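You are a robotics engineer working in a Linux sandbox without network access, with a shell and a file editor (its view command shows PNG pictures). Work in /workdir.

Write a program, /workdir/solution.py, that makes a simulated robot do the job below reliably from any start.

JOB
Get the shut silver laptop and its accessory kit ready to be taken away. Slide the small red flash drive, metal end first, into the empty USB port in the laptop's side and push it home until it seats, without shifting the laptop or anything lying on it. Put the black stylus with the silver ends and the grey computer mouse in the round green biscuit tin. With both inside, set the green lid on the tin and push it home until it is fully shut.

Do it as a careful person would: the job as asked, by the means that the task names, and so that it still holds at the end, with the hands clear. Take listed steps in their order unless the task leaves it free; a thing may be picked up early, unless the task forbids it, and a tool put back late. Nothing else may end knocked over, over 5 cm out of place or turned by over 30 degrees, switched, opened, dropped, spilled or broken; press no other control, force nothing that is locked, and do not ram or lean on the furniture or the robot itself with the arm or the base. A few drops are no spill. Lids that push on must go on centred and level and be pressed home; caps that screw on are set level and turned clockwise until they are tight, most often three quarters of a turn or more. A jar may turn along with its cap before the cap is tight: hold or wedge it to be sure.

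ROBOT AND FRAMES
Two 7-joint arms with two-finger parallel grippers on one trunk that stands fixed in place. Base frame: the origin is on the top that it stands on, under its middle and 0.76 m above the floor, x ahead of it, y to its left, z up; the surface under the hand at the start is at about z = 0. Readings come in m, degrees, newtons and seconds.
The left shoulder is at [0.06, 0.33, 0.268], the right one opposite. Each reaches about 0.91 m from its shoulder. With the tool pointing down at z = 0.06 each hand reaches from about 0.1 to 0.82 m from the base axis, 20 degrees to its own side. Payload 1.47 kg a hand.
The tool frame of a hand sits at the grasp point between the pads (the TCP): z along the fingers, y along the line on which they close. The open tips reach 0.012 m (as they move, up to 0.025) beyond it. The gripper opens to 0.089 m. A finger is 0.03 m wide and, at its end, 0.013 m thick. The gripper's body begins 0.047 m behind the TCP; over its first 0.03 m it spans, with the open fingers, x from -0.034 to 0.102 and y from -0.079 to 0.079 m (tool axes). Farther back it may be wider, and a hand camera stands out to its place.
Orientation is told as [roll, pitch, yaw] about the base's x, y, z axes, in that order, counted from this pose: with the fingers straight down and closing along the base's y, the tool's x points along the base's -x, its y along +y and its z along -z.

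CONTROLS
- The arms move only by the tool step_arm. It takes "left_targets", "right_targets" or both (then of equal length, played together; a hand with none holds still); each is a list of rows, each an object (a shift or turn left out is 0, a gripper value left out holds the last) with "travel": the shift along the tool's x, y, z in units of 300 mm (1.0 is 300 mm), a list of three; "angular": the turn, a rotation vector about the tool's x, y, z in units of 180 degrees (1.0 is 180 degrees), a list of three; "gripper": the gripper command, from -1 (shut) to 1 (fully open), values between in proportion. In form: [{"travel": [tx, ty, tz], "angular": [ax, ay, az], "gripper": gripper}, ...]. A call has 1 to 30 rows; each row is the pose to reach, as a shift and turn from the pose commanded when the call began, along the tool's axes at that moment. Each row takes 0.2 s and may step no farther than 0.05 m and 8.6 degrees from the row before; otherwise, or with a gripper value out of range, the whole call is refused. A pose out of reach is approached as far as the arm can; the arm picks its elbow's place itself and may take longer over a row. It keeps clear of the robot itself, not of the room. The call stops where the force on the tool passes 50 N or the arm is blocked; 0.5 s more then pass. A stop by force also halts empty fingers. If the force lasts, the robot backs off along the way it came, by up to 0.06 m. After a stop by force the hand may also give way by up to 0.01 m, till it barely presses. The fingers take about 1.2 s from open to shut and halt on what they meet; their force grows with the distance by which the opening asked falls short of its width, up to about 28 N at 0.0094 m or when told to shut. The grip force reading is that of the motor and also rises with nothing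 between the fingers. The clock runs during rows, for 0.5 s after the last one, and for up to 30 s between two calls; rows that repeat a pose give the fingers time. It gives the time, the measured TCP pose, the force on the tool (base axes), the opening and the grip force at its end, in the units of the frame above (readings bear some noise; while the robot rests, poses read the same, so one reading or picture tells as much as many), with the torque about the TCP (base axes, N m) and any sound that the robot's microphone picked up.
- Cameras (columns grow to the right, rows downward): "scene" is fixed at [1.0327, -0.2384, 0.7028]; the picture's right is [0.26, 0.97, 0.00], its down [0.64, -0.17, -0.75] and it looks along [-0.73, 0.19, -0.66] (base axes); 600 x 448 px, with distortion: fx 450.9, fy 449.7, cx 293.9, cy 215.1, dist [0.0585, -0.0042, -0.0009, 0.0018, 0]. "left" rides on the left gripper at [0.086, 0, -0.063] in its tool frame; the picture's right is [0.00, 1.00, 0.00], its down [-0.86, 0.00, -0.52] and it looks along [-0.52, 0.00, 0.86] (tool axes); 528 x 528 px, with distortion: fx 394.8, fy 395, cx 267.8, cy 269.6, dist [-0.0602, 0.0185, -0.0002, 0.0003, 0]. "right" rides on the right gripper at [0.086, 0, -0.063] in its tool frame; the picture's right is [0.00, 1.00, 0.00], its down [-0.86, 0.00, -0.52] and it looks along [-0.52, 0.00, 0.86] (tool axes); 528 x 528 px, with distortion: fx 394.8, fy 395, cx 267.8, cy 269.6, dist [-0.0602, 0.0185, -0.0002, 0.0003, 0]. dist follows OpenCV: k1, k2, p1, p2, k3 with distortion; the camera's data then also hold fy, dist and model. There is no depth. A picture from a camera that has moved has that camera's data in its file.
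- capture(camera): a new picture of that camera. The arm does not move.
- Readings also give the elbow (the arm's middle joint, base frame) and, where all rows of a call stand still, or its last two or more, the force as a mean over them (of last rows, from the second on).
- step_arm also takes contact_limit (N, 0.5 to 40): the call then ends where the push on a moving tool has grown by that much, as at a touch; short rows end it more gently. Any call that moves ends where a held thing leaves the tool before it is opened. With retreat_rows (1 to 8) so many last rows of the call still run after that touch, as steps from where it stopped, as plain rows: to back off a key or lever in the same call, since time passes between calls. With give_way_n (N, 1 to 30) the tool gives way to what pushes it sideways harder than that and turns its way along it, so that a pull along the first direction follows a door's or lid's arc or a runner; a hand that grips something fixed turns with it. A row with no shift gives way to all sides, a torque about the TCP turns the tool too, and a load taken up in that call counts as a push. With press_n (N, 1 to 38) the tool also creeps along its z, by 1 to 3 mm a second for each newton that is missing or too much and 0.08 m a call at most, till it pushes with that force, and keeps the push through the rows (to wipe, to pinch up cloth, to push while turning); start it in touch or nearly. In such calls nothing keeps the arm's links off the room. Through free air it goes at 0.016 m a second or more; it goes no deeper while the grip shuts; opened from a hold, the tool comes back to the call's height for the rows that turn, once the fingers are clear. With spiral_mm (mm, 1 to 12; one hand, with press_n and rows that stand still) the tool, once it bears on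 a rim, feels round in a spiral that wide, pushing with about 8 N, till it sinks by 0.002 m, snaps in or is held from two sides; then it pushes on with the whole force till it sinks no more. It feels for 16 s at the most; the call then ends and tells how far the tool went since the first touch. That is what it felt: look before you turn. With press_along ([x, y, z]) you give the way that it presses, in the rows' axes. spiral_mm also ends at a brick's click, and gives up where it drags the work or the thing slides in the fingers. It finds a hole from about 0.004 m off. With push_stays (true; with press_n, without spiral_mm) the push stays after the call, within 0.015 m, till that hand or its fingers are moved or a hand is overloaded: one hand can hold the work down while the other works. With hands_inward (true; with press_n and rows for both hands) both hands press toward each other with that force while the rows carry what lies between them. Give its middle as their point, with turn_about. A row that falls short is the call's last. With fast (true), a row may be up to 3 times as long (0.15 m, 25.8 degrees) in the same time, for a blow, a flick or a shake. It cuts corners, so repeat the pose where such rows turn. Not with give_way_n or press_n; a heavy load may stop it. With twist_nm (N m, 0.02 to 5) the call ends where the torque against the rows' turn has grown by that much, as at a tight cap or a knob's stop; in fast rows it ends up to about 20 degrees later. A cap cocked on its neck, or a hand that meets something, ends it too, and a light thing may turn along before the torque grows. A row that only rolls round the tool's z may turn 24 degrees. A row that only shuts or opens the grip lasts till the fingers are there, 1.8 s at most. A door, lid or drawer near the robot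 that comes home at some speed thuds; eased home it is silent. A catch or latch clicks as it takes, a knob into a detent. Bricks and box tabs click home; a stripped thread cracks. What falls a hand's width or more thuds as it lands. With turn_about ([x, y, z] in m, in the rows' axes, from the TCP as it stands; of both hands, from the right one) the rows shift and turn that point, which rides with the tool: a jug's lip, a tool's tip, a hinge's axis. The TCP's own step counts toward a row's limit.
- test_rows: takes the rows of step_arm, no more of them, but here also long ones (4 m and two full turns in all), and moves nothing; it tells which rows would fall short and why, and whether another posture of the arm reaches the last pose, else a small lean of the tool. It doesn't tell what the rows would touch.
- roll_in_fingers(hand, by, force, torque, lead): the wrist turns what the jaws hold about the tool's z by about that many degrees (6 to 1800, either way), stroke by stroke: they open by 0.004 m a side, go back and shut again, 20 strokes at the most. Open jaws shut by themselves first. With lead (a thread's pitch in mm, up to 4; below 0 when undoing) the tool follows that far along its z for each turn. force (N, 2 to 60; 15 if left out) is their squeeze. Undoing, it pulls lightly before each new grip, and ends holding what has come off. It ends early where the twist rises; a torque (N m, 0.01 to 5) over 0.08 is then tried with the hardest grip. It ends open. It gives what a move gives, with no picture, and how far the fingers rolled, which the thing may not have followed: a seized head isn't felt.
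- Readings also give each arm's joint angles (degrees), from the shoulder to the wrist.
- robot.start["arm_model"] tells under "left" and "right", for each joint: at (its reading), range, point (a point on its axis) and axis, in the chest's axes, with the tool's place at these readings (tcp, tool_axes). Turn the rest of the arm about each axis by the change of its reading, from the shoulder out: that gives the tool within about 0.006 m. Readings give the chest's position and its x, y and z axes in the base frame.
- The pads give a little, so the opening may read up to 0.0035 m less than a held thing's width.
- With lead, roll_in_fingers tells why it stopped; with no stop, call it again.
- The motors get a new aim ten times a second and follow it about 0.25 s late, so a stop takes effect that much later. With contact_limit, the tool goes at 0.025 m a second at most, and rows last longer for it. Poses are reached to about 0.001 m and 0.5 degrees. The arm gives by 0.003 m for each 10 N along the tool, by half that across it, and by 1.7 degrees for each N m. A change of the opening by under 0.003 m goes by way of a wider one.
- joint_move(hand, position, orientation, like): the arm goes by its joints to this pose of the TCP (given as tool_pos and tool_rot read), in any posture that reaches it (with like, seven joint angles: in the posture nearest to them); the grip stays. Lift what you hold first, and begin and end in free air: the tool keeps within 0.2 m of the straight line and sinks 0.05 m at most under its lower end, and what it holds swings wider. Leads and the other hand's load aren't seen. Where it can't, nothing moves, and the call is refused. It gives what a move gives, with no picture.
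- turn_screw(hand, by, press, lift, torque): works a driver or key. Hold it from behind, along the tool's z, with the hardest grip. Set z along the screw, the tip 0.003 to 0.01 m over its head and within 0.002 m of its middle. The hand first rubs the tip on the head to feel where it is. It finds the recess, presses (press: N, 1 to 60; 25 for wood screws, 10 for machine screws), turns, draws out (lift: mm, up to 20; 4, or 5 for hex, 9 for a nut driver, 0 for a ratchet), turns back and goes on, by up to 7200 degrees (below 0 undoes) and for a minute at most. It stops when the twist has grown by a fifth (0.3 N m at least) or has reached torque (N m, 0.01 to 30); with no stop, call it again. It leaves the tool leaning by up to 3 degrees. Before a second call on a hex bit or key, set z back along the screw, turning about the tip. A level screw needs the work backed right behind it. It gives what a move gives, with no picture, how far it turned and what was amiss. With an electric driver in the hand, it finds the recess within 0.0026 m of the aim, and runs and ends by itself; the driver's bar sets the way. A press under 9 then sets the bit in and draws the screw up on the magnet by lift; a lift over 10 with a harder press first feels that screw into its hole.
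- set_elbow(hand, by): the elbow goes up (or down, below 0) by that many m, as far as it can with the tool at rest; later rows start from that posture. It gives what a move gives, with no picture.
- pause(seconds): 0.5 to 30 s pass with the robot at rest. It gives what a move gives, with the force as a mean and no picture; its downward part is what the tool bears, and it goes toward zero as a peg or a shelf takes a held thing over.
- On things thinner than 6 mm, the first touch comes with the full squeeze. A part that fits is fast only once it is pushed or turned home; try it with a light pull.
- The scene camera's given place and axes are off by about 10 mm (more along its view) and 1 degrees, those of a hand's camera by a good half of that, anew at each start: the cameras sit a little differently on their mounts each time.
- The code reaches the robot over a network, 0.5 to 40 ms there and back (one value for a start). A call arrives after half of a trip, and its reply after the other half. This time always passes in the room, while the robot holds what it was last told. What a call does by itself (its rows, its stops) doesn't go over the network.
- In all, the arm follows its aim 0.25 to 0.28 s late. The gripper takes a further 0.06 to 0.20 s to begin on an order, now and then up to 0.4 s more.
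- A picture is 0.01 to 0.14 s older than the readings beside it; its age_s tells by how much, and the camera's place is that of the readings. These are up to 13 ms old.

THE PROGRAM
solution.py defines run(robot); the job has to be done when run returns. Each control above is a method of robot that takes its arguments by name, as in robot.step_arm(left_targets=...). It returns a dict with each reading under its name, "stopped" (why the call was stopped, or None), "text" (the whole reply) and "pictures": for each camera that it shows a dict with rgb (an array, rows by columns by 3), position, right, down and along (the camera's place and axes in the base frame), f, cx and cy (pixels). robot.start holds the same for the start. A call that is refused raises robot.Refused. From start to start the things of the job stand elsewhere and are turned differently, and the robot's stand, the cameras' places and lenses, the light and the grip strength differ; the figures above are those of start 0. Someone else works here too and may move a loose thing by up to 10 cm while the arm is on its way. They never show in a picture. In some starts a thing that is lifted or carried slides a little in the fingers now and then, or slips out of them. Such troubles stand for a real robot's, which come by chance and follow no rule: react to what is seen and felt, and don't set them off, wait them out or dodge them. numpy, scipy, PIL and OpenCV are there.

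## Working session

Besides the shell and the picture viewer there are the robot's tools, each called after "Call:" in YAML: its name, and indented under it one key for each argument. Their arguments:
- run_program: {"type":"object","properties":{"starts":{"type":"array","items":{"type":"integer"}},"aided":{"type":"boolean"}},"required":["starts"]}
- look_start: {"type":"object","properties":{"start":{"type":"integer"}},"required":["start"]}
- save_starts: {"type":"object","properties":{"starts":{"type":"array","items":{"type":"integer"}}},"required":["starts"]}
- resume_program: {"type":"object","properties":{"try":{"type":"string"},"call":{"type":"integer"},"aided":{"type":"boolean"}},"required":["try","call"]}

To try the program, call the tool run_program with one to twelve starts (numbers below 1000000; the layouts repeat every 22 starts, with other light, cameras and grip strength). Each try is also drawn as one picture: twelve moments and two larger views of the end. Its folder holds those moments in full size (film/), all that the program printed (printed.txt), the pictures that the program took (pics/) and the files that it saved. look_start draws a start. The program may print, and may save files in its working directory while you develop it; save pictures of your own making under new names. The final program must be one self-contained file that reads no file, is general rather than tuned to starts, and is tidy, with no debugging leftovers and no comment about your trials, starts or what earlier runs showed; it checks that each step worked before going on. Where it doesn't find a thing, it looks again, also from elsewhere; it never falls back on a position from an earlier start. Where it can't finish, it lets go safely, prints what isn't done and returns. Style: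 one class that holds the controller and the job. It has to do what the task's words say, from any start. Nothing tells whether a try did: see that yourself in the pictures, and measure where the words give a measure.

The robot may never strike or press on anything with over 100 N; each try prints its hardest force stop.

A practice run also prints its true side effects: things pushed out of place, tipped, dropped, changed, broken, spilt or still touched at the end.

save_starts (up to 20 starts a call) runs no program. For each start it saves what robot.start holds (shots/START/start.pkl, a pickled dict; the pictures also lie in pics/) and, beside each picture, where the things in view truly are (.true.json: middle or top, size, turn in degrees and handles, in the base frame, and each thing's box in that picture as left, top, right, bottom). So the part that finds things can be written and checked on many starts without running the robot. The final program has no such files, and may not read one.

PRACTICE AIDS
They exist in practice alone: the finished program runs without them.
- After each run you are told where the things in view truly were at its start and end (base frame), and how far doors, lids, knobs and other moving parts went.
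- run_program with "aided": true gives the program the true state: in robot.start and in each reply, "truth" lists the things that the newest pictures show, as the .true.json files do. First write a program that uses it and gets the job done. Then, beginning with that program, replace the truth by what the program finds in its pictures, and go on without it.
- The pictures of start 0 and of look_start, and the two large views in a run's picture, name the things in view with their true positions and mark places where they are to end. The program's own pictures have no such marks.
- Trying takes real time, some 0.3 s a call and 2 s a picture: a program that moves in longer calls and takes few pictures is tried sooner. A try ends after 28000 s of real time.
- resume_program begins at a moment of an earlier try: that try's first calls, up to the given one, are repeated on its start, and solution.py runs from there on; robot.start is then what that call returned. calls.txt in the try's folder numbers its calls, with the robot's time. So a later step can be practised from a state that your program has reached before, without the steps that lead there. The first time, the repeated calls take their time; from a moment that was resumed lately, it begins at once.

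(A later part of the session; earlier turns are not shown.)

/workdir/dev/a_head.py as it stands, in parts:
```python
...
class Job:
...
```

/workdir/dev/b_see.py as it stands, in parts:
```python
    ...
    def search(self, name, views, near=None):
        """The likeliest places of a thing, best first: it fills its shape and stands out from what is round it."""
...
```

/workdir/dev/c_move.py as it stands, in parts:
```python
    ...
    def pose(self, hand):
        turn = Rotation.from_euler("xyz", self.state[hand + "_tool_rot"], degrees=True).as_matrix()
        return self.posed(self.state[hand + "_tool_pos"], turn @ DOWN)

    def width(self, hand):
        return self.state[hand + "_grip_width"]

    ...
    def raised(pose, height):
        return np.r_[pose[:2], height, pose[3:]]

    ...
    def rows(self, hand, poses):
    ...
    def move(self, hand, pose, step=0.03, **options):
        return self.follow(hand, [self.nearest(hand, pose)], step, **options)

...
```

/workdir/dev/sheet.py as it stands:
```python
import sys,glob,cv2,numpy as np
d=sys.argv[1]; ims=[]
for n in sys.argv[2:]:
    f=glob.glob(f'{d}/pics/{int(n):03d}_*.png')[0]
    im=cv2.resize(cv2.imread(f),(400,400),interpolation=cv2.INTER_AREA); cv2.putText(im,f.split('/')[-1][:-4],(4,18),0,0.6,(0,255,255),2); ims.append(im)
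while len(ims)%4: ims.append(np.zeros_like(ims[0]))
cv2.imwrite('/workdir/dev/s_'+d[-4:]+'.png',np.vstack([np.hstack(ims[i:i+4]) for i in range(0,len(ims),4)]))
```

```bash
cd /workdir; sed -n 850,1242p solution.py
```

```text
            hand, style = self.approach(name, self.grasps(name, bound, aligned, failed))
            if self.descend(hand, name, style, 0.003 + 0.004 * len(failed)):
                self.grip(hand, 0.0)
                if self.holds(hand, name):
                    return self.take_up(hand, name)
                self.grip(hand, HOLDS[name].opening)
            failed.append(style)
            self.rise(hand)
            if not self.tin_drawn and self.room(self.grasp(name, style), HOLDS[name].opening) < 0:
                self.make_room(name)
        raise RuntimeError(f"the {name} could not be picked up")

    def let_go(self):
        """Opens the fingers a little, notes where the load is left and lifts the hand clear."""
        (hand, name, taken), self.load = self.load, None
        pose = self.pose(hand)
        self.places[name] = np.r_[pose[:2], self.places[name][2] + pose[3] - taken[3]]
        self.grip(hand, self.width(hand) + 0.012)
        self.rise(hand)

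    def set_down(self, here=False):
        """Sets the load down if it is still held, on the bare desk here or else where it was taken, and lets go."""
        hand, name, taken = self.load
        self.dropped |= not self.holds(hand, name)

        def landed():
            desk = self.raised(self.pose(hand), taken[2] - 0.001)
            return not self.holds(hand, name) or self.lower(hand, desk, 2.0) < 0.009

        if not (here and landed()) and self.holds(hand, name):
            self.carry(hand, [taken])
            landed()
        self.let_go()

    def relocate(self, name, places):
        """Moves a thing to the first of some places on the desk that is in reach and gives its number, else None."""
        self.pick(name, places[0], aligned=True)
        hand, _, taken = self.load
        goals = [self.carried(taken, self.places[name], place) for place in places]
        goal = self.carry(hand, goals)
        if goal is None or not self.holds(hand, name) or self.lower(hand, self.raised(goal, goal[2] - 0.001)) > 0.009:
            return self.set_down()
        self.let_go()
        number = [goal is other for other in goals].index(True)
        self.places[name] = places[number]
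        return number

    # ---------------------------------------------------------------- the flash drive

    def scan_sides(self):
        """Looks along the laptop's sides for an empty port, the side nearer the drive first; None if there is none."""
        laptop = self.places["laptop"]
        sides = [np.r_[self.spot(laptop, [sign * SHAPES["laptop"].length, 0, 0])[:2], laptop[2] + 90 * (1 + sign)]
                 for sign in (1, -1)]
        sides.sort(key=lambda side: np.linalg.norm(side[:2] - self.places["drive"][:2]))
        for side, shift in product(sides, (0.0, -0.06, 0.06)):
            pose = np.r_[self.spot(side, [-0.05, shift, 0.115]), side[2], -20.0, 0]
            for hand in sorted(HANDS, key=lambda h: self.strain(h, pose)):
                if self.hover(hand, self.raised(pose, CRUISE)) and self.reaches(hand, [self.nearest(hand, pose)]):
                    self.grip(hand, OPEN)
                    self.move(hand, self.raised(pose, CARRY))
                    self.move(hand, pose, contact_limit=3.0)
                    port = self.port_in(self.look(hand), side, SHAPES["laptop"].width - 0.01)
                    if port is not None:
                        return port
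                    break
        return None

    def find_port(self):
        """The place of the empty port, with a yaw that points into the laptop."""
        for _ in range(3):
            port = self.scan_sides()
            if port is not None:
                return port
            self.find("laptop")
        raise RuntimeError("no empty port was found")

    def insert(self, port, slack):
        """Takes the drive to the port and pushes it home, unless it has slid by more than some slack on the way."""
        hand, name, taken = self.load
        shape = SHAPES[name]
        front = (self.spot(self.places[name], [shape.length, 0, shape.high]) - taken[:3]) @ self.axes(taken) * [1, 0, 1]
        first = self.look(hand)

        def before(gap, aside=0.0):
            tcp = self.spot(port, [front[0] - PLUG_LENGTH - gap, -aside, taken[2] + PORT_HEIGHT - shape.high / 2])
            return np.r_[tcp, port[2], taken[4], 0]

        def depth():
            return (self.pose(hand) - before(0.0))[:3] @ inward

        wait, inward = before(0.016), self.flat(port[2])[0]
        near = np.linalg.norm(taken[:2] - wait[:2]) < 0.04 and abs(self.wrap(taken[3] - port[2])) < 20
        if not (self.carry(hand, [wait], wait[2] + 0.005 if near else CARRY) is not None
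                and self.holds(hand, name) and self.lower(hand, wait) < 0.0025):
            return False
        view = self.look(hand)
        # Read with the first view's geometry, the new picture differs only by a slide in the fingers.
        slide = self.drive_in_hand(dict(first, rgb=view["rgb"]), front)[0] - self.drive_in_hand(first, front)[0]
        aside = self.drive_in_hand(view, front)[1]
        if np.nan_to_num(abs(slide), nan=0.0025) > slack:
            return False
        mouth = self.port_in(view, port, 0.005)
        port = port if mouth is None else mouth
        self.line_up(hand, before(0.0025, np.nan_to_num(aside)), inward)
        self.snapped = False
        self.press(hand, inward, 7.0, spiral_mm=4.0 if mouth is None else 3.0)
        if not self.snapped and depth() > PLUG_LENGTH / 2:
            self.press(hand, inward, 10.0)
        if self.snapped and abs(depth() - PLUG_LENGTH) < 0.005:
            self.places["plugged drive"] = np.r_[self.spot(port, [-shape.length, 0, 0])[:2], port[2]]
            return True
        self.move(hand, np.r_[self.pose(hand)[:3] - inward * max(depth() + 0.016, 0), self.pose(hand)[3:]], 0.004)
        return False

    def plug_in(self):
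        for _ in range(2):
            port = self.find_port()
            for slack in (0.0007, 0.0007, 0.001, 0.003):
                self.pick("drive", self.spot(port, [-0.033, 0, 0]))
                if self.insert(port, slack):
                    return self.let_go()
                self.set_down(here=True)
            self.find("laptop")
        raise RuntimeError("the drive would not seat in the port")

    # ---------------------------------------------------------------- after a fall

    def tumble(self, place):
        """Poses that grip the mouse at a place, stand it on its nose past the upright, and lay it down beyond."""
        steps = [(0.022, 0.028, 50), (0.022, 0.1, 50), (0.022, 0.1, -50), (0.022, 0.066, -50), (-0.018, 0.064, -35),
                 (-0.075, 0.026, 0)]
        return [np.r_[self.spot(place, [along, 0, height]), place[2], pitch, 0] for along, height, pitch in steps]

    def clearings(self):
        """Hands and places in the middle of the desk with room for turning the mouse over, the best first."""
        here, cell = self.places["mouse"], 0.004
        grid = np.moveaxis(np.mgrid[0:0.7:cell, -0.6:0.6:cell, 0:1], 0, -1)[:, :, 0]
        along, across, _ = np.moveaxis((grid - [*here[:2], 0]) @ self.flat(here[2]).T, -1, 0)
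        bare = (self.chart(self.views, grid, "wood") > 0.4) | (self.outside(SHAPES["mouse"], along, across) < 0.025)
        room = ndimage.distance_transform_edt(bare, cell)
        track, options = np.linspace([-0.1, 0, 0], [0.1, 0, 0], 11), []
        for place in product(np.arange(0.2, 0.55, 0.03), np.arange(-0.39, 0.4, 0.03), range(0, 360, 30)):
            rows, columns, _ = ((self.spot(place, track) - grid[0, 0]) / cell).astype(int).T
            cost = 30 * max(0.095 - room[rows, columns].min(), 0) + np.linalg.norm(place[:2] - here[:2])
            poses = self.tumble(place)[::3]
            options += [(cost + max(self.strain(hand, pose) for pose in poses), hand, place) for hand in HANDS]
        return [(hand, np.array(place)) for _, hand, place in sorted(options)[:12]]

    def turn_over(self, hand):
        """Turns the mouse over its nose, which drags on the desk while the body pivots between lightly shut pads."""
        start, lifted, tilted, standing, *laying = self.tumble(self.places["mouse"])
        if (self.poise(hand, start, HOLDS["mouse"].opening) and self.move(hand, lifted)
                and self.lower(hand, start) < 0.004):
            self.grip(hand, 0.0)
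            if self.holds(hand, "mouse") and self.move(hand, lifted) and self.move(hand, tilted):
                self.lower(hand, standing, 1.5)
                self.squeeze(hand, self.width(hand) - 0.003)
                for pose in laying:
                    self.move(hand, pose, 0.005, contact_limit=8.0)
            self.grip(hand, HOLDS["mouse"].opening)
        self.rise(hand)

    def push_over(self, side):
        """Tips the mouse onto its feet (side 1) or its back (side -1) if the last view shows it on its side."""
        name, views = "tipped mouse", self.views[-1:]
        if not self.locate(name, views, self.places["mouse"]):
            return False
        self.orient(name, views)
        place = self.places["mouse"] = self.places[name]
        self.nudge(np.r_[self.spot(place, [0, -side * 0.046, 0])[:2], place[2] + side * 90.0], 0.07, 0.046)
        return True

    def right_mouse(self):
        """Puts the mouse back on its feet if it lies on its side or its back."""
        for side in (1, -1, 1, -1):
            if self.dropped and not self.inspect("mouse") and self.push_over(side):
                continue
            if not self.on_its_back(self.find("mouse")):
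                return
            self.survey()
            hands, places = zip(*self.clearings())
            number = self.relocate("mouse", places)
            if number is not None:
                self.turn_over(hands[number])

    def put_back(self, name):
        """Returns a loose thing to where it lay at first, if something that fell has knocked it away."""
        if not (self.dropped and name in self.places):
            return
        home, period = self.places[name], 180.0
        for _ in range(4):
            self.orient(name, self.find(name))
            shift = self.places[name] - home
            if np.linalg.norm(shift[:2]) < 0.035 and abs(self.wrap(shift[2], period)) < 22:
                return
            self.relocate(name, [home])
            period = 360.0
        raise RuntimeError(f"the {name} could not be put back")

    # ---------------------------------------------------------------- the tin

    def clash(self, pose, body):
        """The cost of a pose over the tin's foot in room for the other thing: the stylus belongs at the wall."""
        points = (pose[:3] + body @ self.axes(pose).T) * [1, 1, 0]
        if self.load.name == "stylus":
            return -25 * np.linalg.norm(points, axis=1).min()
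        along, across, _ = ((self.packed - points.mean(axis=0)) @ self.flat(pose[3]).T).T
        return 80 * (0.02 - self.outside(SHAPES["mouse"], along, across).min(initial=0.02))

    def berths(self, body, caution):
        """Poses that lay the load on the tin's floor, the best first; caution weighs the room left at the wall."""
        hand, name, taken = self.load
        hull = np.r_[body, self.hull(self.width(hand) + 0.012)]
        margins = np.where(np.arange(len(hull)) < len(body), 0.016, 0.012)
        rolls = (0, 12, -12) if name == "stylus" else {taken[5], 0}
        fits = []
        for pitch, roll in product({taken[4], np.clip(taken[4], 0, 13)}, rolls):
            points = hull @ self.axes([0, 0, 0, 0, pitch, roll]).T
            for along, across in product(np.arange(-0.05, 0.051, 0.005), repeat=2):
                tcp = np.array([along, across, TIN_FLOOR - points[:, 2].min()])
                radial, above = self.tin_gap(tcp + points)
                cramp = caution * (margins - np.maximum(-radial, above)).max(initial=0)
                fits.append((cramp + abs(pitch - taken[4]) / 25 + abs(roll - taken[5]) / 100, tcp, pitch, roll))
        least = min(fit[0] for fit in fits)
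        fits = [fit for fit in fits if fit[0] < least + 0.6]
        options = []
        for yaw in taken[3] + np.arange(0.0, 360.0, 15.0):
            poses = [(cost, np.r_[tcp @ self.flat(yaw), yaw, pitch, roll]) for cost, tcp, pitch, roll in fits]
            cost, goal = min(((cost + self.clash(pose, body), pose) for cost, pose in poses), key=lambda pair: pair[0])
            goal[:2] += self.places["tin"][:2]
            turn = abs(self.twist(hand, goal) - self.twist(hand, taken))
            options.append((cost + self.strain(hand, goal) + turn / 500, goal))
        return [option[1] for option in sorted(options, key=lambda option: option[0])]

    def lay_in(self):
        """Carries the load to the tin, makes sure where the tin is, and lowers it; True once it is on the floor."""
        hand, name, taken = self.load
        body = (self.spot(self.places[name], self.outline(SHAPES[name], 24)[0]) - taken[:3]) @ self.axes(taken)
        for caution in (130, 400, 1200):
            tin = self.places["tin"]
            goal = self.carry(hand, self.berths(body, caution))
            if goal is None or not self.holds(hand, name):
                return False
            lookouts = (self.raised(goal, CARRY), np.r_[goal[:2], CRUISE, goal[3], min(goal[4], 0), goal[5]])
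            if not any(self.move(hand, pose) and self.locate("tin", [self.look(hand)], tin) for pose in lookouts):
                return False
            if np.linalg.norm(self.places["tin"][:2] - tin[:2]) < 0.004:
                self.move(hand, self.raised(goal, LOW))
                if self.lower(hand, self.raised(goal, goal[2] - 0.001), 2.0) < 0.025:
                    return True
        return False

    def stow(self, name):
        for _ in range(5):
            if name == "mouse":
                self.right_mouse()
            self.pick(name, self.places["tin"])
            if self.lay_in():
                self.let_go()
            else:
                self.set_down()
            if any(self.in_tin(name, view) for view in self.find("tin")):
                return
            over_tin = np.linalg.norm(self.places[name][:2] - self.places["tin"][:2]) < 0.08
            if over_tin and not self.locate(name, self.survey()):
                return
        raise RuntimeError(f"the {name} could not be put in the tin")

    def seat_lid(self):
        """Carries the lid to the tin, feels it over the rim and pushes it down by its knob; True once it is down."""
        hand, name, taken = self.load
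        middle = ([*self.places[name][:2], 0] - taken[:3]) @ self.axes(taken) * [1, 0, 1]
        goals = [taken + [0, 0, 0, turn, 0, 0] for turn in range(-180, 180, 15)]
        for goal in goals:
            goal[:3] = [*self.places["tin"][:2], LID_RISE] - self.axes(goal) @ middle
        goals.sort(key=lambda goal: self.strain(hand, goal) + abs(goal[3] - taken[3]) / 300)
        self.snapped = False
        goal = self.carry(hand, goals, CARRY + 0.01)
        for spiral in (4.0, 6.0, 8.0, 10.0):
            if goal is None or not self.holds(hand, name):
                return False
            self.move(hand, self.raised(goal, self.pose(hand)[2] + 0.008))
            on_rim = self.lower(hand, self.raised(goal, goal[2] + 0.006)) > 0.003
            self.press(hand, -UP, 14.0, **({"spiral_mm": spiral} if on_rim else {}))
            if self.snapped:
                return True
            if self.pose(hand)[2] < goal[2] + 0.005:
                goal[:2] = self.pose(hand)[:2]
        return self.pose(hand)[2] < goal[2] + 0.005

    def press_home(self, hand):
        """Presses the lid with the tips of the open fingers, whose height then tells whether it is fully shut."""
        self.grip(hand, HOLDS["lid"].opening)
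        pose = self.pose(hand)
        home = self.raised(pose, LID_RISE + LID_TOP - (self.hull(self.width(hand)) @ self.axes(pose)[2]).min())
        if self.lower(hand, home) < 0.005:
            self.press(hand, -UP, 16.0)
        if self.pose(hand)[2] - home[2] < (0.003 if self.snapped else 0.001):
            return True
        self.move(hand, self.raised(self.pose(hand), self.pose(hand)[2] + 0.003))
        self.grip(hand, 0.0)
        return False

    def tilted_grasps(self, height, tilt):
        """Hands and poses for taking a lid that lies at a height and tilt, and each pose as it is for a level lid."""
        hold, foot, options = HOLDS["lid"], np.r_[self.places["lid"][:2], 0.0], []
        for turn, pitch in product(range(0, 360, 15), hold.pitches):
            level = self.grasp("lid", (0, turn, pitch, 0))
            pose = self.posed(foot + height * UP + tilt @ (level[:3] - foot), tilt @ self.axes(level))
            points = pose[:3] + self.hull(hold.opening) @ self.axes(pose).T
            cost = 40 * self.intrusion(points) + abs(pitch) / 40 + abs(pose[5]) / 12
            options += [(cost + self.strain(hand, pose), hand, pose, level) for hand in HANDS]
        return [option[1:] for option in sorted(options, key=lambda option: option[0])]

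    def retake_lid(self, home):
        """Grips a lid that has fallen onto something, as if it had been taken at its home place on the desk.

        False if it lies flat on the desk or is not seen, which leaves it to be picked up in the usual way.
        """
        for _ in range(3):
            height, tilt = self.fallen_lid(self.survey())
            if height is None or height < 0.005:
                return False
            for hand, pose, level in self.tilted_grasps(height, tilt)[:60]:
                if self.poise(hand, pose, HOLDS["lid"].opening):
                    self.move(hand, self.raised(pose, pose[2] + 0.06))
                    self.lower(hand, pose, 2.0)
                    self.grip(hand, 0.0)
                    if self.holds(hand, "lid"):
                        level[:2] += (home - self.places["lid"])[:2]
                        self.places["lid"], self.load = home, Load(hand, "lid", level)
                        return True
                    self.grip(hand, HOLDS["lid"].opening)
                    break
        raise RuntimeError("the fallen lid could not be picked up")

    def shut_tin(self):
        self.pick("lid", self.places["tin"])
        for _ in range(6):
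            hand, home = self.load.hand, self.places["lid"]
            on_tin = np.linalg.norm(self.pose(hand)[:2] - self.places["tin"][:2]) < 0.02
            if (on_tin and self.press_home(hand)) or (self.seat_lid() and self.press_home(hand)):
                self.places["shut lid"] = self.places["tin"]
                return self.let_go()
            self.set_down()
            if not self.retake_lid(home):
                self.find("tin")
                self.pick("lid", self.places["tin"])
        raise RuntimeError("the lid would not shut")

    # ---------------------------------------------------------------- the job

    def prepare(self):
        views = self.survey()
        self.calibrate()
        for name in THINGS:
            if not self.locate(name, views):
                self.find(name)
        if self.locate("spare stylus", views):
            self.orient("spare stylus", views)

    def review(self):
        """Looks from above at the lid and the drive, which must have stayed where they were put."""
        for name in ("shut lid", "plugged drive"):
            place = self.places[name]
            if not self.inspect(name) or np.linalg.norm(self.places[name][:2] - place[:2]) > 0.01:
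                raise RuntimeError(f"the {name} is not seen in its place")

    def run(self):
        steps = [("find the things", self.prepare),
                 ("plug in the flash drive", self.plug_in),
                 ("put the stylus in the tin", lambda: self.stow("stylus")),
                 ("put the mouse in the tin", lambda: self.stow("mouse")),
                 ("shut the tin", self.shut_tin),
                 ("put back what was knocked away", lambda: self.put_back("spare stylus")),
                 ("confirm the result", self.review)]
        for number, (_, step) in enumerate(steps):
            try:
                step()
            except (RuntimeError, ValueError, self.robot.Refused) as trouble:
                print(f"Stopped because {trouble}. Not done: {', '.join(what for what, _ in steps[number:])}.")
                with suppress(self.robot.Refused):
                    if self.load:
                        self.set_down()
                    for hand in HANDS:
                        self.rise(hand)
                return
        print("The drive is plugged in, and the tin is shut with the stylus and the mouse inside.")


def run(robot):
    Job(robot).run()
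```

```bash
cd /workdir; sed -n 200,222p runs/086_start1428/calls.txt; echo; sed -n 280,296p runs/086_start1428/calls.txt; echo; sed -n 355,370p runs/086_start1428/calls.txt; echo; sed -n 428,462p runs/086_start1428/calls.txt; python3 dev/sheet.py runs/086_start1428 208 220 245 264 283 320 338 357 393 412 431 451
```

```text
200 314.7 s pause
201 314.8 s capture
202 316.6 s joint_move
203 317.6 s pause
204 317.6 s capture
205 319.7 s joint_move
206 320.7 s pause
207 320.7 s capture
208 322.8 s step_arm
209 324.7 s joint_move
210 327.6 s joint_move
211 328.6 s pause
212 328.6 s capture
213 331.0 s joint_move
214 332.0 s pause
215 332.0 s capture
216 333.5 s joint_move
217 334.5 s pause
218 334.5 s capture
219 336.0 s joint_move
220 337.0 s pause
221 337.0 s capture
222 339.9 s joint_move

280 422.1 s joint_move
281 423.1 s pause
282 423.1 s capture
283 425.4 s joint_move
284 426.4 s pause
285 426.4 s capture
286 427.9 s joint_move
287 428.9 s pause
288 428.9 s capture
289 430.6 s joint_move
290 431.6 s pause
291 431.6 s capture
292 434.4 s joint_move
293 435.4 s pause
294 435.4 s capture
295 437.1 s joint_move
296 438.1 s pause

355 522.3 s capture
356 523.9 s joint_move
357 524.9 s pause
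358 524.9 s capture
359 526.5 s joint_move
360 527.6 s pause
361 527.6 s capture
362 530.4 s joint_move
363 531.4 s pause
364 531.4 s capture
365 533.1 s joint_move
366 534.1 s pause
367 534.1 s capture
368 535.3 s joint_move
369 536.3 s pause
370 536.3 s capture
```

View /workdir/dev/s_1428.png

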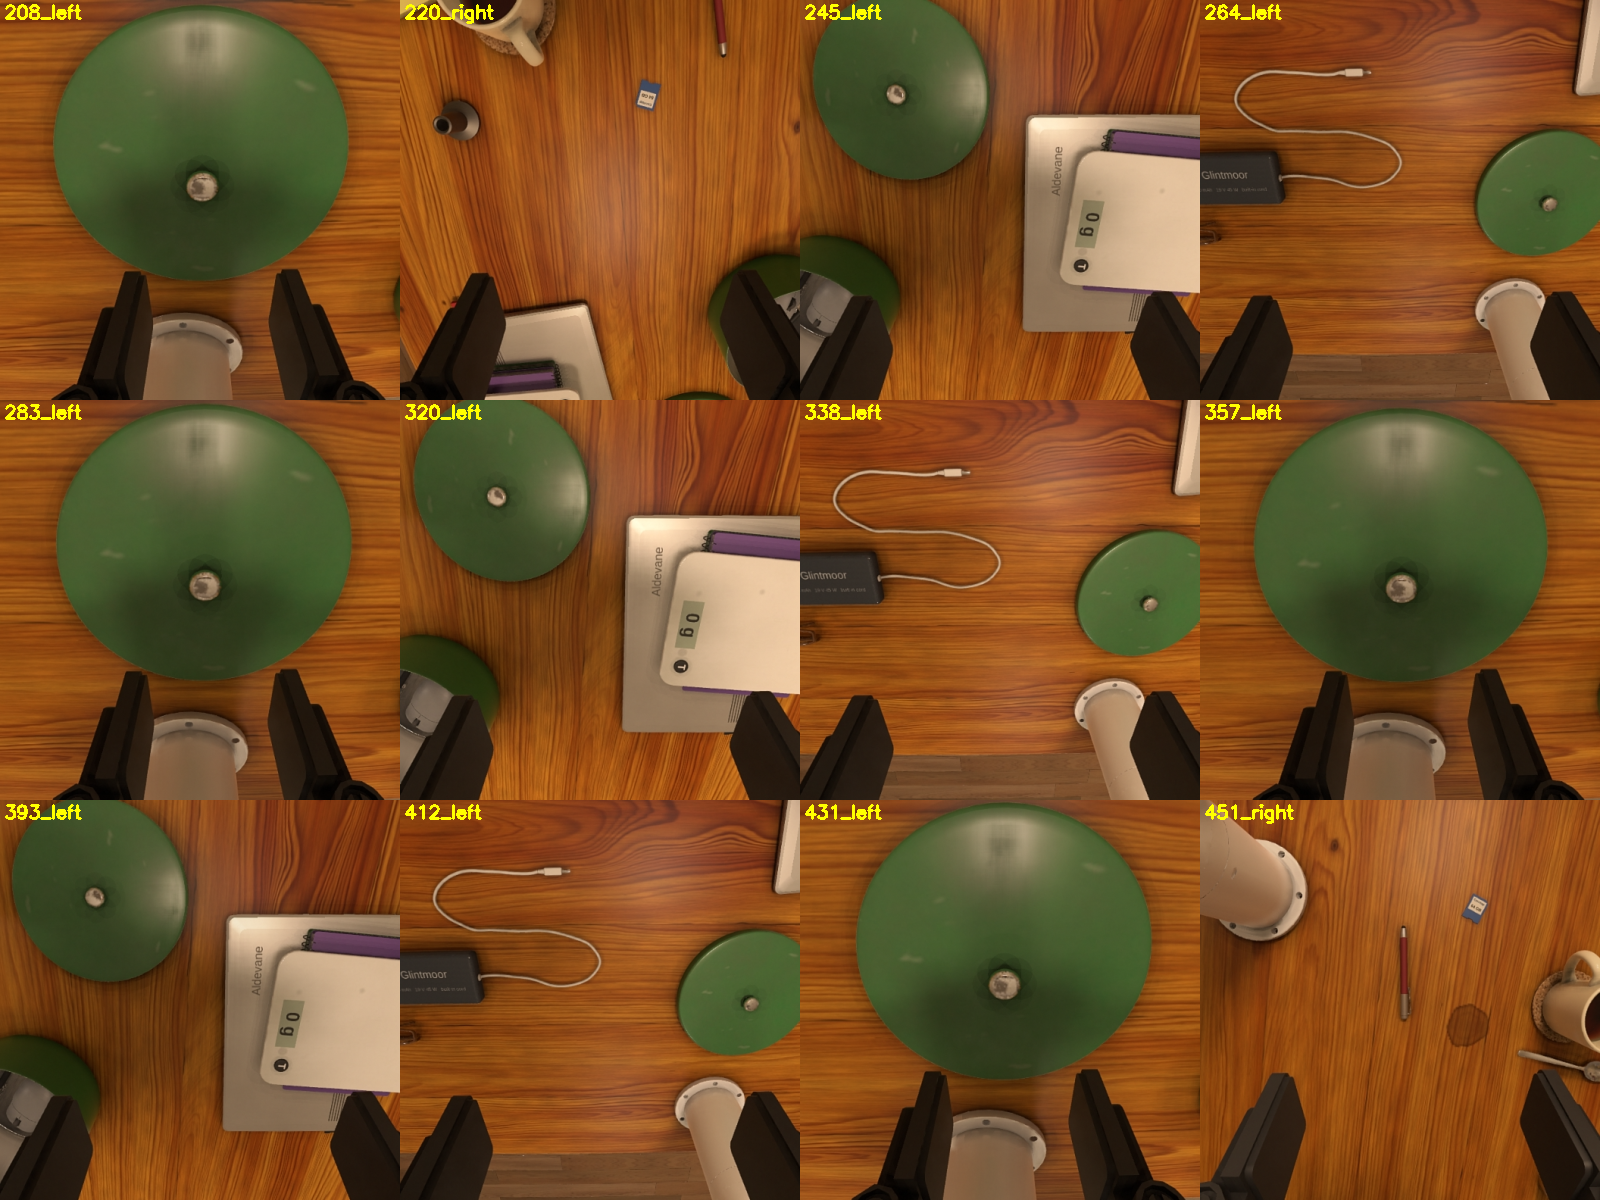

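```bash
cd /workdir; cat > dev/ann.py <<'E'
import sys,glob
d=sys.argv[1]
pics=[f.split('/')[-1][:-4] for f in sorted(glob.glob(d+'/pics/*.png')) if not f.split('/')[-1].startswith('000')]
L=[l.split() for l in open(d+'/calls.txt')]
k=0; rows=[]
for i,l in enumerate(L):
    tag=''
    if l[3]=='capture': tag=pics[k]; k+=1
    rows.append((l,tag,float(l[1])-float(L[i-1][1]) if i else 0))
for p in sys.argv[2:]:
    i=next(i for i,r in enumerate(rows) if r[1].startswith('%03d'%int(p)))
    out=[]
    for l,tag,dt in rows[i:]:
        out.append(f"{l[0]}:{l[3][:5]}{dt:.1f}{' '+tag if tag else ''}")
        if tag and len(out)>1: break
    print(' | '.join(out))
E
python3 dev/ann.py runs/086_start1428 208 283 357 431; python3 dev/ann.py runs/086_start1424 223 298; python3 dev/ann.py runs/086_start1422 188; ls runs/086_start1428/film
```

```text
178:captu0.0 208_left | 179:step_4.3 | 180:step_1.5 | 181:step_1.8 | 182:test_0.0 | 183:step_2.2 | 184:step_1.5 | 185:step_1.4 | 186:joint2.6 | 187:joint3.0 | 188:pause1.0 | 189:captu0.0 220_right
248:captu0.0 283_left | 249:step_4.2 | 250:step_1.7 | 251:step_1.8 | 252:test_0.0 | 253:step_2.1 | 254:step_1.6 | 255:step_1.3 | 256:joint3.2 | 257:joint3.0 | 258:pause1.0 | 259:captu0.0 295_right
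318:captu0.0 357_left | 319:step_4.3 | 320:step_1.5 | 321:step_1.8 | 322:test_0.0 | 323:step_2.1 | 324:step_1.5 | 325:step_1.3 | 326:joint3.2 | 327:joint3.8 | 328:pause1.0 | 329:captu0.0 369_right
388:captu0.0 431_left | 389:step_4.3 | 390:step_1.7 | 391:step_1.7 | 392:test_0.0 | 393:step_4.5 | 394:step_0.7 | 395:step_2.7 | 396:step_1.7 | 397:step_2.1 | 398:step_2.6 | 399:step_0.9 | 400:step_2.2 | 401:step_2.1 | 402:step_1.7 | 403:step_0.8 | 404:joint3.6 | 405:joint4.2 | 406:pause1.0 | 407:captu0.0 451_right
191:captu0.0 223_left | 192:step_4.3 | 193:step_2.0 | 194:step_1.7 | 195:test_0.0 | 196:step_1.9 | 197:step_1.5 | 198:step_1.4 | 199:joint2.4 | 200:joint3.7 | 201:pause1.0 | 202:captu0.1 235_right
261:captu0.0 298_left | 262:step_4.3 | 263:step_1.9 | 264:step_1.7 | 265:test_0.0 | 266:step_4.0 | 267:step_0.7 | 268:step_2.7 | 269:step_1.7 | 270:step_2.1 | 271:step_2.5 | 272:step_1.0 | 273:step_2.1 | 274:step_2.4 | 275:step_1.7 | 276:step_0.7 | 277:joint3.5 | 278:joint3.4 | 279:pause1.0 | 280:captu0.0 319_right
160:captu0.0 188_left | 161:step_4.3 | 162:step_1.7 | 163:step_1.9 | 164:test_0.0 | 165:step_5.5 | 166:step_0.8 | 167:step_0.7 | 168:step_2.8 | 169:step_1.0 | 170:step_1.0 | 171:step_2.6 | 172:step_1.8 | 173:step_0.9 | 174:step_2.2 | 175:step_2.3 | 176:step_1.9 | 177:step_0.8 | 178:joint1.9 | 179:step_1.7 | 180:pause1.0 | 181:captu0.0 212_left
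00_0s.png
01_28s.png
02_52s.png
03_97s.png
04_130s.png
05_163s.png
06_204s.png
07_258s.png
08_323s.png
09_422s.png
10_527s.png
11_623s.png
```

```bash
cd /workdir; cat dev/mkx.sh dev/mk.sh dev/final.sh; ls runs | sed 's/_start.*//' | uniq -c | tail -45 | tr '\n' ' '; echo; ls runs/*/log.txt | wc -l; grep -h -i -o "left the tool[^\"]\{0,60\}\|no longer[^\"]\{0,60\}\|slipped[^\"]\{0,60\}" runs/*/log.txt | sort | uniq -c | sort -rn | head
```

```text
# mkx.sh experiment.py : solution = class + experiment
cd /workdir/dev; cat a_head.py b_see.py c_move.py d_job.py > ../solution.py
cat >> ../solution.py <<'F'

    def log(self, *a):
        np.set_printoptions(precision=4, suppress=True, linewidth=200)
        print(f"[{self.state['time']:.0f}]", *a, file=self.logfile, flush=True)


def resume(robot, run):
    import pickle, types
    d = pickle.load(open(f'/workdir/runs/{run}/all.pkl', 'rb'))
    j = Job(types.SimpleNamespace(start=d['start']))
    j.robot, j.state = robot, robot.start
    j.mount, j.wood, j.places = d['mount'], d['wood'], d['places']
    j.logfile = open('log.txt', 'w')
    return j


def keep(j):
    import pickle
    pickle.dump(dict(views=[{k: v for k, v in w.items() if k != 'mask'} for w in j.kept], mount=j.mount, wood=j.wood, places=j.places,
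                     start={'arm_model': {h: {'point': [np.r_[j.shoulder[h], 0]]} for h in HANDS}}), open('all.pkl', 'wb'))

F
cat $1 >> ../solution.py; python3 -m py_compile ../solution.py
cd /workdir/dev; cat a_head.py b_see.py c_move.py d_job.py z_dev.py > ../solution.py; python3 -m py_compile ../solution.py
# builds the program without the development lines
cd /workdir/dev
cat a_head.py b_see.py c_move.py d_job.py | grep -v -e '^ *self\.log(' -e '# DEV$' > ../solution.py
printf '\n\ndef run(robot):\n    Job(robot).run()\n' >> ../solution.py
python3 -m py_compile ../solution.py && ! grep -n -e 'log' -e DEV -e 'notes' -e 'why' ../solution.py
     11 041      12 042       1 043       1 044       1 045       1 047      12 048       1 049       1 050       1 051       1 052      11 053       1 054       1 055      11 056       1 057       1 058       6 059      12 060       1 061       1 062       1 063       1 064       6 065       2 066       2 067       1 068       1 069       6 070       1 071      11 072       1 073      12 074       1 075       1 076       4 077       3 078       2 079       4 080       2 081      11 082       1 083       8 084       4 085      11 086 
225
     40 left the tool; the commanded pose is now the None
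     28 left the tool; the commanded pose is now the  None
      9 left the tool; the commanded pose is now th None
      5 left the tool; the commanded pose is now th thud
      4 left the tool; the commanded pose is now the thud
      1 left the tool; the commanded pose is now the None 
      1 left the tool; the commanded pose is now the  thud
      1 left the tool; the comma [('left_mean force', [-1.4, 0.23, 4.6]), ('the l
```

```bash
cd /workdir; f=$(ls runs/*/log.txt | tail -30 | head -1); echo $f; tail -50 $f | cut -c1-220
```

```text
runs/075_start1332/log.txt
[770]   stop right [  0.2582  -0.6148   0.0561 -81.8     11.7      0.1   ] stopped in row 5 (right hand): the force on the tool changed by as much as was asked; the  None
[770]   stop right [  0.258   -0.615    0.0526 -81.9     11.8      0.    ] stopped in row 1 (right hand): the force on the tool changed by as much as was asked; the  None
[772]   stop right [  0.2589  -0.6152   0.0494 -81.8     11.9      0.    ] stopped in row 1 (right hand): the force on the tool changed by as much as was asked; the  None
[773]   stop right [  0.2587  -0.6154   0.0468 -81.8     12.1     -0.1   ] stopped in row 1 (right hand): the force on the tool changed by as much as was asked; the  None
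[773] set down spare stylus True 0.0093
[773] carry back 0.0198
[781]   stop right [   0.3022   -0.6213    0.0444 -112.9      12.       -0.1   ] stopped in row 5 (right hand): the force on the tool changed by as much as was asked; the  None
[782]   stop right [   0.3027   -0.62      0.0415 -112.9      12.       -0.1   ] stopped in row 1 (right hand): the force on the tool changed by as much as was asked; the  None
[790]   locate spare stylus True [ 0.3038 -0.6127 67.6754] 0.93/0.76 0.93/0.84
[790]   orient spare stylus [1. 0.]
[790] put back spare stylus [  0.0451  -0.0034 -30.3912]
[796]   locate spare stylus True [ 0.3039 -0.6127 67.6122] 0.93/0.85 0.93/0.83
[796]   orient spare stylus [1. 0.]
[803] approach spare stylus right (0, 180, 12, 0) (np.float64(0.16), np.float64(1.9), np.float64(0.29), 0) [ -60.  -14.    4.  124.   11.   77. -128.]
[806]   locate spare stylus True [ 0.3037 -0.6139 67.9899] 0.96/0.74 0.96/0.79
[806]  descend spare stylus shift [-0.1216 -1.2232  0.      0.3777  0.      0.    ]
[814]   locate spare stylus True [ 0.3028 -0.6157 67.3658] 0.80/0.82 0.80/0.79
[814]  descend spare stylus shift [-1.0271 -1.8463  0.     -0.6241  0.      0.    ]
[816]  closed spare stylus 0.0097 [   0.302    -0.6208    0.0301 -112.2      12.2      -0.    ]
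[824]   stop right [  0.2598  -0.6166   0.0504 -81.9     11.9     -0.1   ] stopped in row 5 (right hand): the force on the tool changed by as much as was asked; the  None
[825]   stop right [  0.2601  -0.6167   0.0491 -82.5     12.3      0.3   ] stopped in row 1 (right hand): the force on the tool changed by as much as was asked; the  None
[825] set down spare stylus True 0.0091
[825] carry back 0.02
[833]   stop right [   0.3022   -0.6181    0.0393 -112.2      12.1      -0.1   ] stopped in row 5 (right hand): the held thing left the tool; the commanded pose is now the None
[834]   stop right [   0.3018   -0.6186    0.0359 -112.2      12.1      -0.1   ] stopped in row 4 (right hand): the force on the tool changed by as much as was asked; the  None
[836]   stop right [   0.302    -0.6186    0.0358 -112.2      12.1      -0.1   ] stopped in row 2 (right hand): the force on the tool changed by as much as was asked; the  None
[848]   locate spare stylus True [ 0.3018 -0.6236 65.8424] 0.96/0.80 0.96/0.82
[848]   orient spare stylus [1. 0.]
[848] put back spare stylus [  0.0432  -0.0143 -32.2242]
[850]   locate spare stylus True [ 0.3079 -0.6104 65.7386] 0.96/0.91 0.62/0.83
[850]   orient spare stylus [1. 0.]
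[857] approach spare stylus right (0, 180, 12, 0) (np.float64(0.2), np.float64(2.5), np.float64(0.29), 0) [ -56.  -15.    0.  125.   11.   76. -124.]
[860]   locate spare stylus True [ 0.3079 -0.6109 65.909 ] 0.97/0.82 0.97/0.91
[860]  descend spare stylus shift [-0.0221 -0.5459  0.      0.1704  0.      0.    ]
[868]   locate spare stylus True [ 0.307  -0.6125 65.654 ] 0.85/0.85 0.85/0.87
[868]  descend spare stylus shift [-0.8255 -1.5789  0.     -0.255   0.      0.    ]
[870]  closed spare stylus 0.0097 [   0.3054   -0.6159    0.029  -114.       11.8       0.1   ]
[878]   stop right [  0.2599  -0.6152   0.0519 -81.9     11.9     -0.1   ] stopped in row 5 (right hand): the force on the tool changed by as much as was asked; the  None
[879]   stop right [  0.2594  -0.6154   0.0484 -81.9     11.6     -0.1   ] stopped in row 1 (right hand): the force on the tool changed by as much as was asked; the  None
[880]   stop right [  0.2594  -0.6155   0.0483 -81.9     11.6      0.    ] stopped in row 1 (right hand): the force on the tool changed by as much as was asked; the  None
[880] set down spare stylus True 0.0084
[880] carry back 0.020300000000000002
[881]   stop right [  0.2595  -0.6151   0.0917 -82.      11.3     -0.2   ] stopped in row 3 (right hand): the held thing left the tool; the commanded pose is now the None
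Traceback (most recent call last):
  File "solution.py", line 1301, in run
    j.put_back("spare stylus")
    ~~~~~~~~~~^^^^^^^^^^^^^^^^
  File "solution.py", line 1070, in put_back
    raise RuntimeError(f"the {name} could not be put back")
RuntimeError: the spare stylus could not be put back
```

```bash
cd /workdir; cat > dev/e60.py <<'E'
import glob,re,collections
tot=collections.Counter(); lost=collections.defaultdict(list)
for f in sorted(glob.glob('runs/*/log.txt')):
    s=int(re.search(r'start(\d+)',f).group(1)); cur=None
    for l in open(f):
        m=re.search(r'closed ([a-z ]+?) (0\.\d+) \[(.*?)\]',l)
        if m:
            cur=(m.group(1),float(m.group(2)),[float(x) for x in m.group(3).split()]); tot[cur[0]]+=1
        if 'left the tool' in l and cur:
            p=re.search(r'stop (\w+) \[(.*?)\] stopped in row (\d+)',l)
            if p: lost[cur[0]].append((f.split('/')[1],s%22,cur[1],[round(x,3) for x in cur[2][:5]],p.group(1),[round(float(x),3) for x in p.group(2).split()][:4],p.group(3),'thud' in l))
print(tot,{k:len(v) for k,v in lost.items()})
for r in lost['lid']: print(*r)
E
python3 dev/e60.py
```

```text
Counter({'drive': 297, 'mouse': 222, 'lid': 177, 'stylus': 160, 'spare stylus': 37}) {'mouse': 31, 'stylus': 2, 'lid': 24, 'spare stylus': 2}
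024_start93 5 0.0213 [0.282, 0.31, 0.045, -180.0, 0.0] left [0.318, 0.233, 0.174, -179.9] 11 True
024_start94 6 0.0212 [0.282, 0.512, 0.046, -150.1, 0.4] left [0.319, 0.452, 0.175, -150.1] 10 True
025_start102 14 0.0207 [0.281, 0.412, 0.044, -150.0, 0.0] left [0.322, 0.35, 0.175, -149.9] 10 True
025_start102 14 0.0207 [0.279, 0.41, 0.045, -150.2, 0.0] left [0.318, 0.36, 0.175, -150.1] 10 False
025_start95 7 0.0212 [0.233, 0.359, 0.049, -179.7, -12.1] left [0.232, 0.358, 0.071, -179.7] 2 False
028_start114 4 0.0208 [0.28, 0.309, 0.044, -179.8, 0.3] left [0.285, 0.294, 0.175, -179.8] 7 False
028_start125 15 0.021 [0.234, 0.258, 0.047, 150.2, -12.2] left [0.236, 0.257, 0.083, 150.1] 3 False
029_start1021 9 0.0211 [0.234, 0.309, 0.048, 179.9, -11.8] left [0.267, 0.272, 0.176, 179.8] 7 False
030_start1048 14 0.0208 [0.28, 0.41, 0.044, -150.3, 0.0] left [0.327, 0.337, 0.173, -150.3] 11 True
030_start1049 15 0.0209 [0.235, 0.257, 0.048, 149.8, -12.2] left [0.252, 0.194, 0.175, 149.8] 9 True
034_start1072 16 0.0212 [0.282, 0.311, 0.044, -180.0, -0.1] left [0.282, 0.304, 0.176, -180.0] 7 False
039_start1083 5 0.0213 [0.281, 0.309, 0.044, 179.8, -0.2] left [0.287, 0.297, 0.175, 179.7] 7 False
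039_start1086 8 0.0208 [0.281, 0.259, 0.044, 150.1, 0.0] left [0.282, 0.238, 0.175, 150.0] 8 False
042_start1119 19 0.0211 [0.281, 0.309, 0.045, 180.0, 0.3] left [0.247, 0.092, 0.176, 179.9] 16 False
044_start1119 19 0.0211 [0.28, 0.309, 0.044, 179.9, 0.3] left [0.274, 0.125, 0.174, 75.2] 8 False
048_start1126 4 0.021 [0.28, 0.308, 0.046, -180.0, 0.1] left [0.292, 0.274, 0.175, -180.0] 8 False
048_start1126 4 0.0212 [0.28, 0.312, 0.044, 179.9, 0.0] left [0.301, 0.221, 0.172, 179.9] 11 False
048_start1129 7 0.021 [0.233, 0.359, 0.048, -180.0, -12.0] left [0.27, 0.334, 0.174, -180.0] 7 False
048_start1129 7 0.0213 [0.256, 0.366, 0.047, -180.0, -12.1] left [0.286, 0.306, 0.177, -180.0] 8 False
054_start1138 16 0.0212 [0.28, 0.311, 0.044, 179.9, 0.1] left [0.288, 0.289, 0.174, 179.9] 8 False
059_start1161 17 0.0208 [0.234, 0.461, 0.048, -150.1, -12.0] left [0.244, 0.453, 0.174, -150.1] 7 False
072_start1301 3 0.0208 [0.28, 0.409, 0.044, -150.0, 0.0] left [0.306, 0.375, 0.174, -150.0] 9 False
072_start1310 12 0.0207 [0.281, 0.11, 0.044, -120.2, 0.0] right [0.256, 0.018, 0.175, -120.1] 10 True
074_start1332 12 0.021 [0.28, 0.11, 0.043, -120.0, 0.1] right [0.265, 0.057, 0.174, -120.1] 9 False
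```

```bash
cd /workdir; cat > dev/x_lid.py <<'E'
def run(robot):
    j = Job.__new__(Job)
    j.robot, j.state, j.snapped = robot, robot.start, False
    np.set_printoptions(precision=4, suppress=True, linewidth=200)
    h = "left"
    def tell(what):
        s = j.state
        print(what, round(s["time"], 1), j.pose(h), s[h + "_grip_width"], s[h + "_grip_force"], s[h + "_ft_force"], s["stopped"], s.get("heard"))
    tell("start")
    for z in (0.06, 0.09, 0.12, 0.15, 0.175):
        j.move(h, j.raised(j.pose(h), z), 0.006); tell("up")
        if j.width(h) < 0.015: return
    for _ in range(4):
        j.move(h, j.pose(h) + [0, -0.04, 0, 0, 0, 0], 0.008); tell("across")
        if j.width(h) < 0.015: return
    j.move(h, j.pose(h) + [0, 0.16, 0, 0, 0, 0], 0.03); tell("back fast")
    j.move(h, j.pose(h) + [0, -0.16, 0, 0, 0, 0], 0.045); tell("fast")
    j.move(h, j.pose(h) + [0, 0.16, 0, 0, 0, 0], 0.045); tell("fast")
E
sh dev/mkx.sh x_lid.py && echo ok
```

```text
ok
```

Call:
resume_program:
  try: "086_start1428"
  call: 181

```text
start 1428: the program ran to its end; ended at 291 s after 2 calls; force stops 0; side effects: none; picture: runs/087_start1428/film.png
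truly, at the start (base frame, m): stylus middle [0.187, -0.223, 0.005], turned -119.0 degrees; tin top [0.162, 0.024, 0.004], turned -90.0 degrees; computer mouse middle [0.459, -0.246, 0.019], turned 27.0 degrees; biscuit tin middle [0.162, 0.024, 0.043], turned -90.0 degrees; kitchen scale tare button middle [0.503, 0.135, 0.06], slid to -0.0 (shut 0.0, open 0.002); kitchen scale middle [0.589, 0.19, 0.053], turned -90.0 degrees; laptop lid middle [0.548, 0.15, 0.014], turned to -0.0 degrees (shut 0.0, open 105.0); flash drive middle [0.486, -0.12, 0.004], turned -90.0 degrees; notebook middle [0.59, 0.19, 0.037], turned 0.0 degrees; laptop middle [0.55, 0.15, 0.007], turned -85.0 degrees; notebook middle [0.59, 0.19, 0.025], turned 0.0 degrees; memory card middle [0.342, -0.315, 0.001], turned -20.0 degrees; mug middle [0.48, -0.41, 0.053], turned 115.0 degrees; stylus stand middle [0.575, -0.31, 0.025], turned -90.0 degrees; pencil middle [0.669, -0.344, 0.089], turned -9.0 degrees; memory card middle [0.625, -0.002, 0.009], turned 5.0 degrees
truly, at the end (base frame, m): tin top [0.162, 0.024, 0.004], turned -90.0 degrees; computer mouse middle [0.167, 0.012, 0.023], turned 146.0 degrees; biscuit tin middle [0.162, 0.024, 0.043], turned -90.0 degrees; lid middle [0.279, 0.308, 0.017], turned -89.0 degrees; kitchen scale tare button middle [0.503, 0.135, 0.06], slid to -0.0 (shut 0.0, open 0.002); laptop lid middle [0.548, 0.15, 0.014], turned to -0.0 degrees (shut 0.0, open 105.0); kitchen scale middle [0.589, 0.19, 0.053], turned -90.0 degrees; laptop middle [0.55, 0.15, 0.007], turned -85.0 degrees; notebook middle [0.59, 0.19, 0.037], turned 0.0 degrees; notebook middle [0.59, 0.19, 0.025], turned 0.0 degrees
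truly, parts that move: kitchen scale tare button slides from 0 (shut) to 2 (open) mm: -0 at the start, -0 to -0 on the way, -0 at the end; laptop lid turns from 0 (shut) to 105 (open) degrees: -0 at the start, -0 to -0 on the way, -0 at the end; kitchen timer dial turns from 0 (shut) to 355 (open) degrees: 0 at the start, 0 to 0 on the way, 0 at the end
start 288.0 [  0.2805   0.3104   0.0452 179.9      0.1      0.3   ] 0.0213 24.0 [0.7, 0.3, 0.7] None None
up 289.1 [  0.2795   0.3105   0.0602 179.9      0.1      0.3   ] 0.0213 23.4 [0.7, -0.7, -1.0] None None
up 290.8 [  0.28     0.3104   0.09   179.9      0.1      0.3   ] 0.0102 1.0 [-0.8, 0.3, 0.0] None None
```

```bash
cd /workdir/dev; sh final.sh; cmp ../solution.py final_086.py && echo "final restored"
```

```text
212:        tint, cool, light = np.log(green / red * wood[0] / wood[1]), blue / green, green / wood[1]
382:        """Fits the lid to the green in the views however it lies, notes its place and gives its height and axes."""
408:        shade = np.log(self.colours(view, grid).sum(axis=0))
446:        slope = ndimage.gaussian_gradient_magnitude(np.log(self.colours(view, floor).sum(axis=0)), 1.0)
863:        """Opens the fingers a little, notes where the load is left and lifts the hand clear."""
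final restored
```

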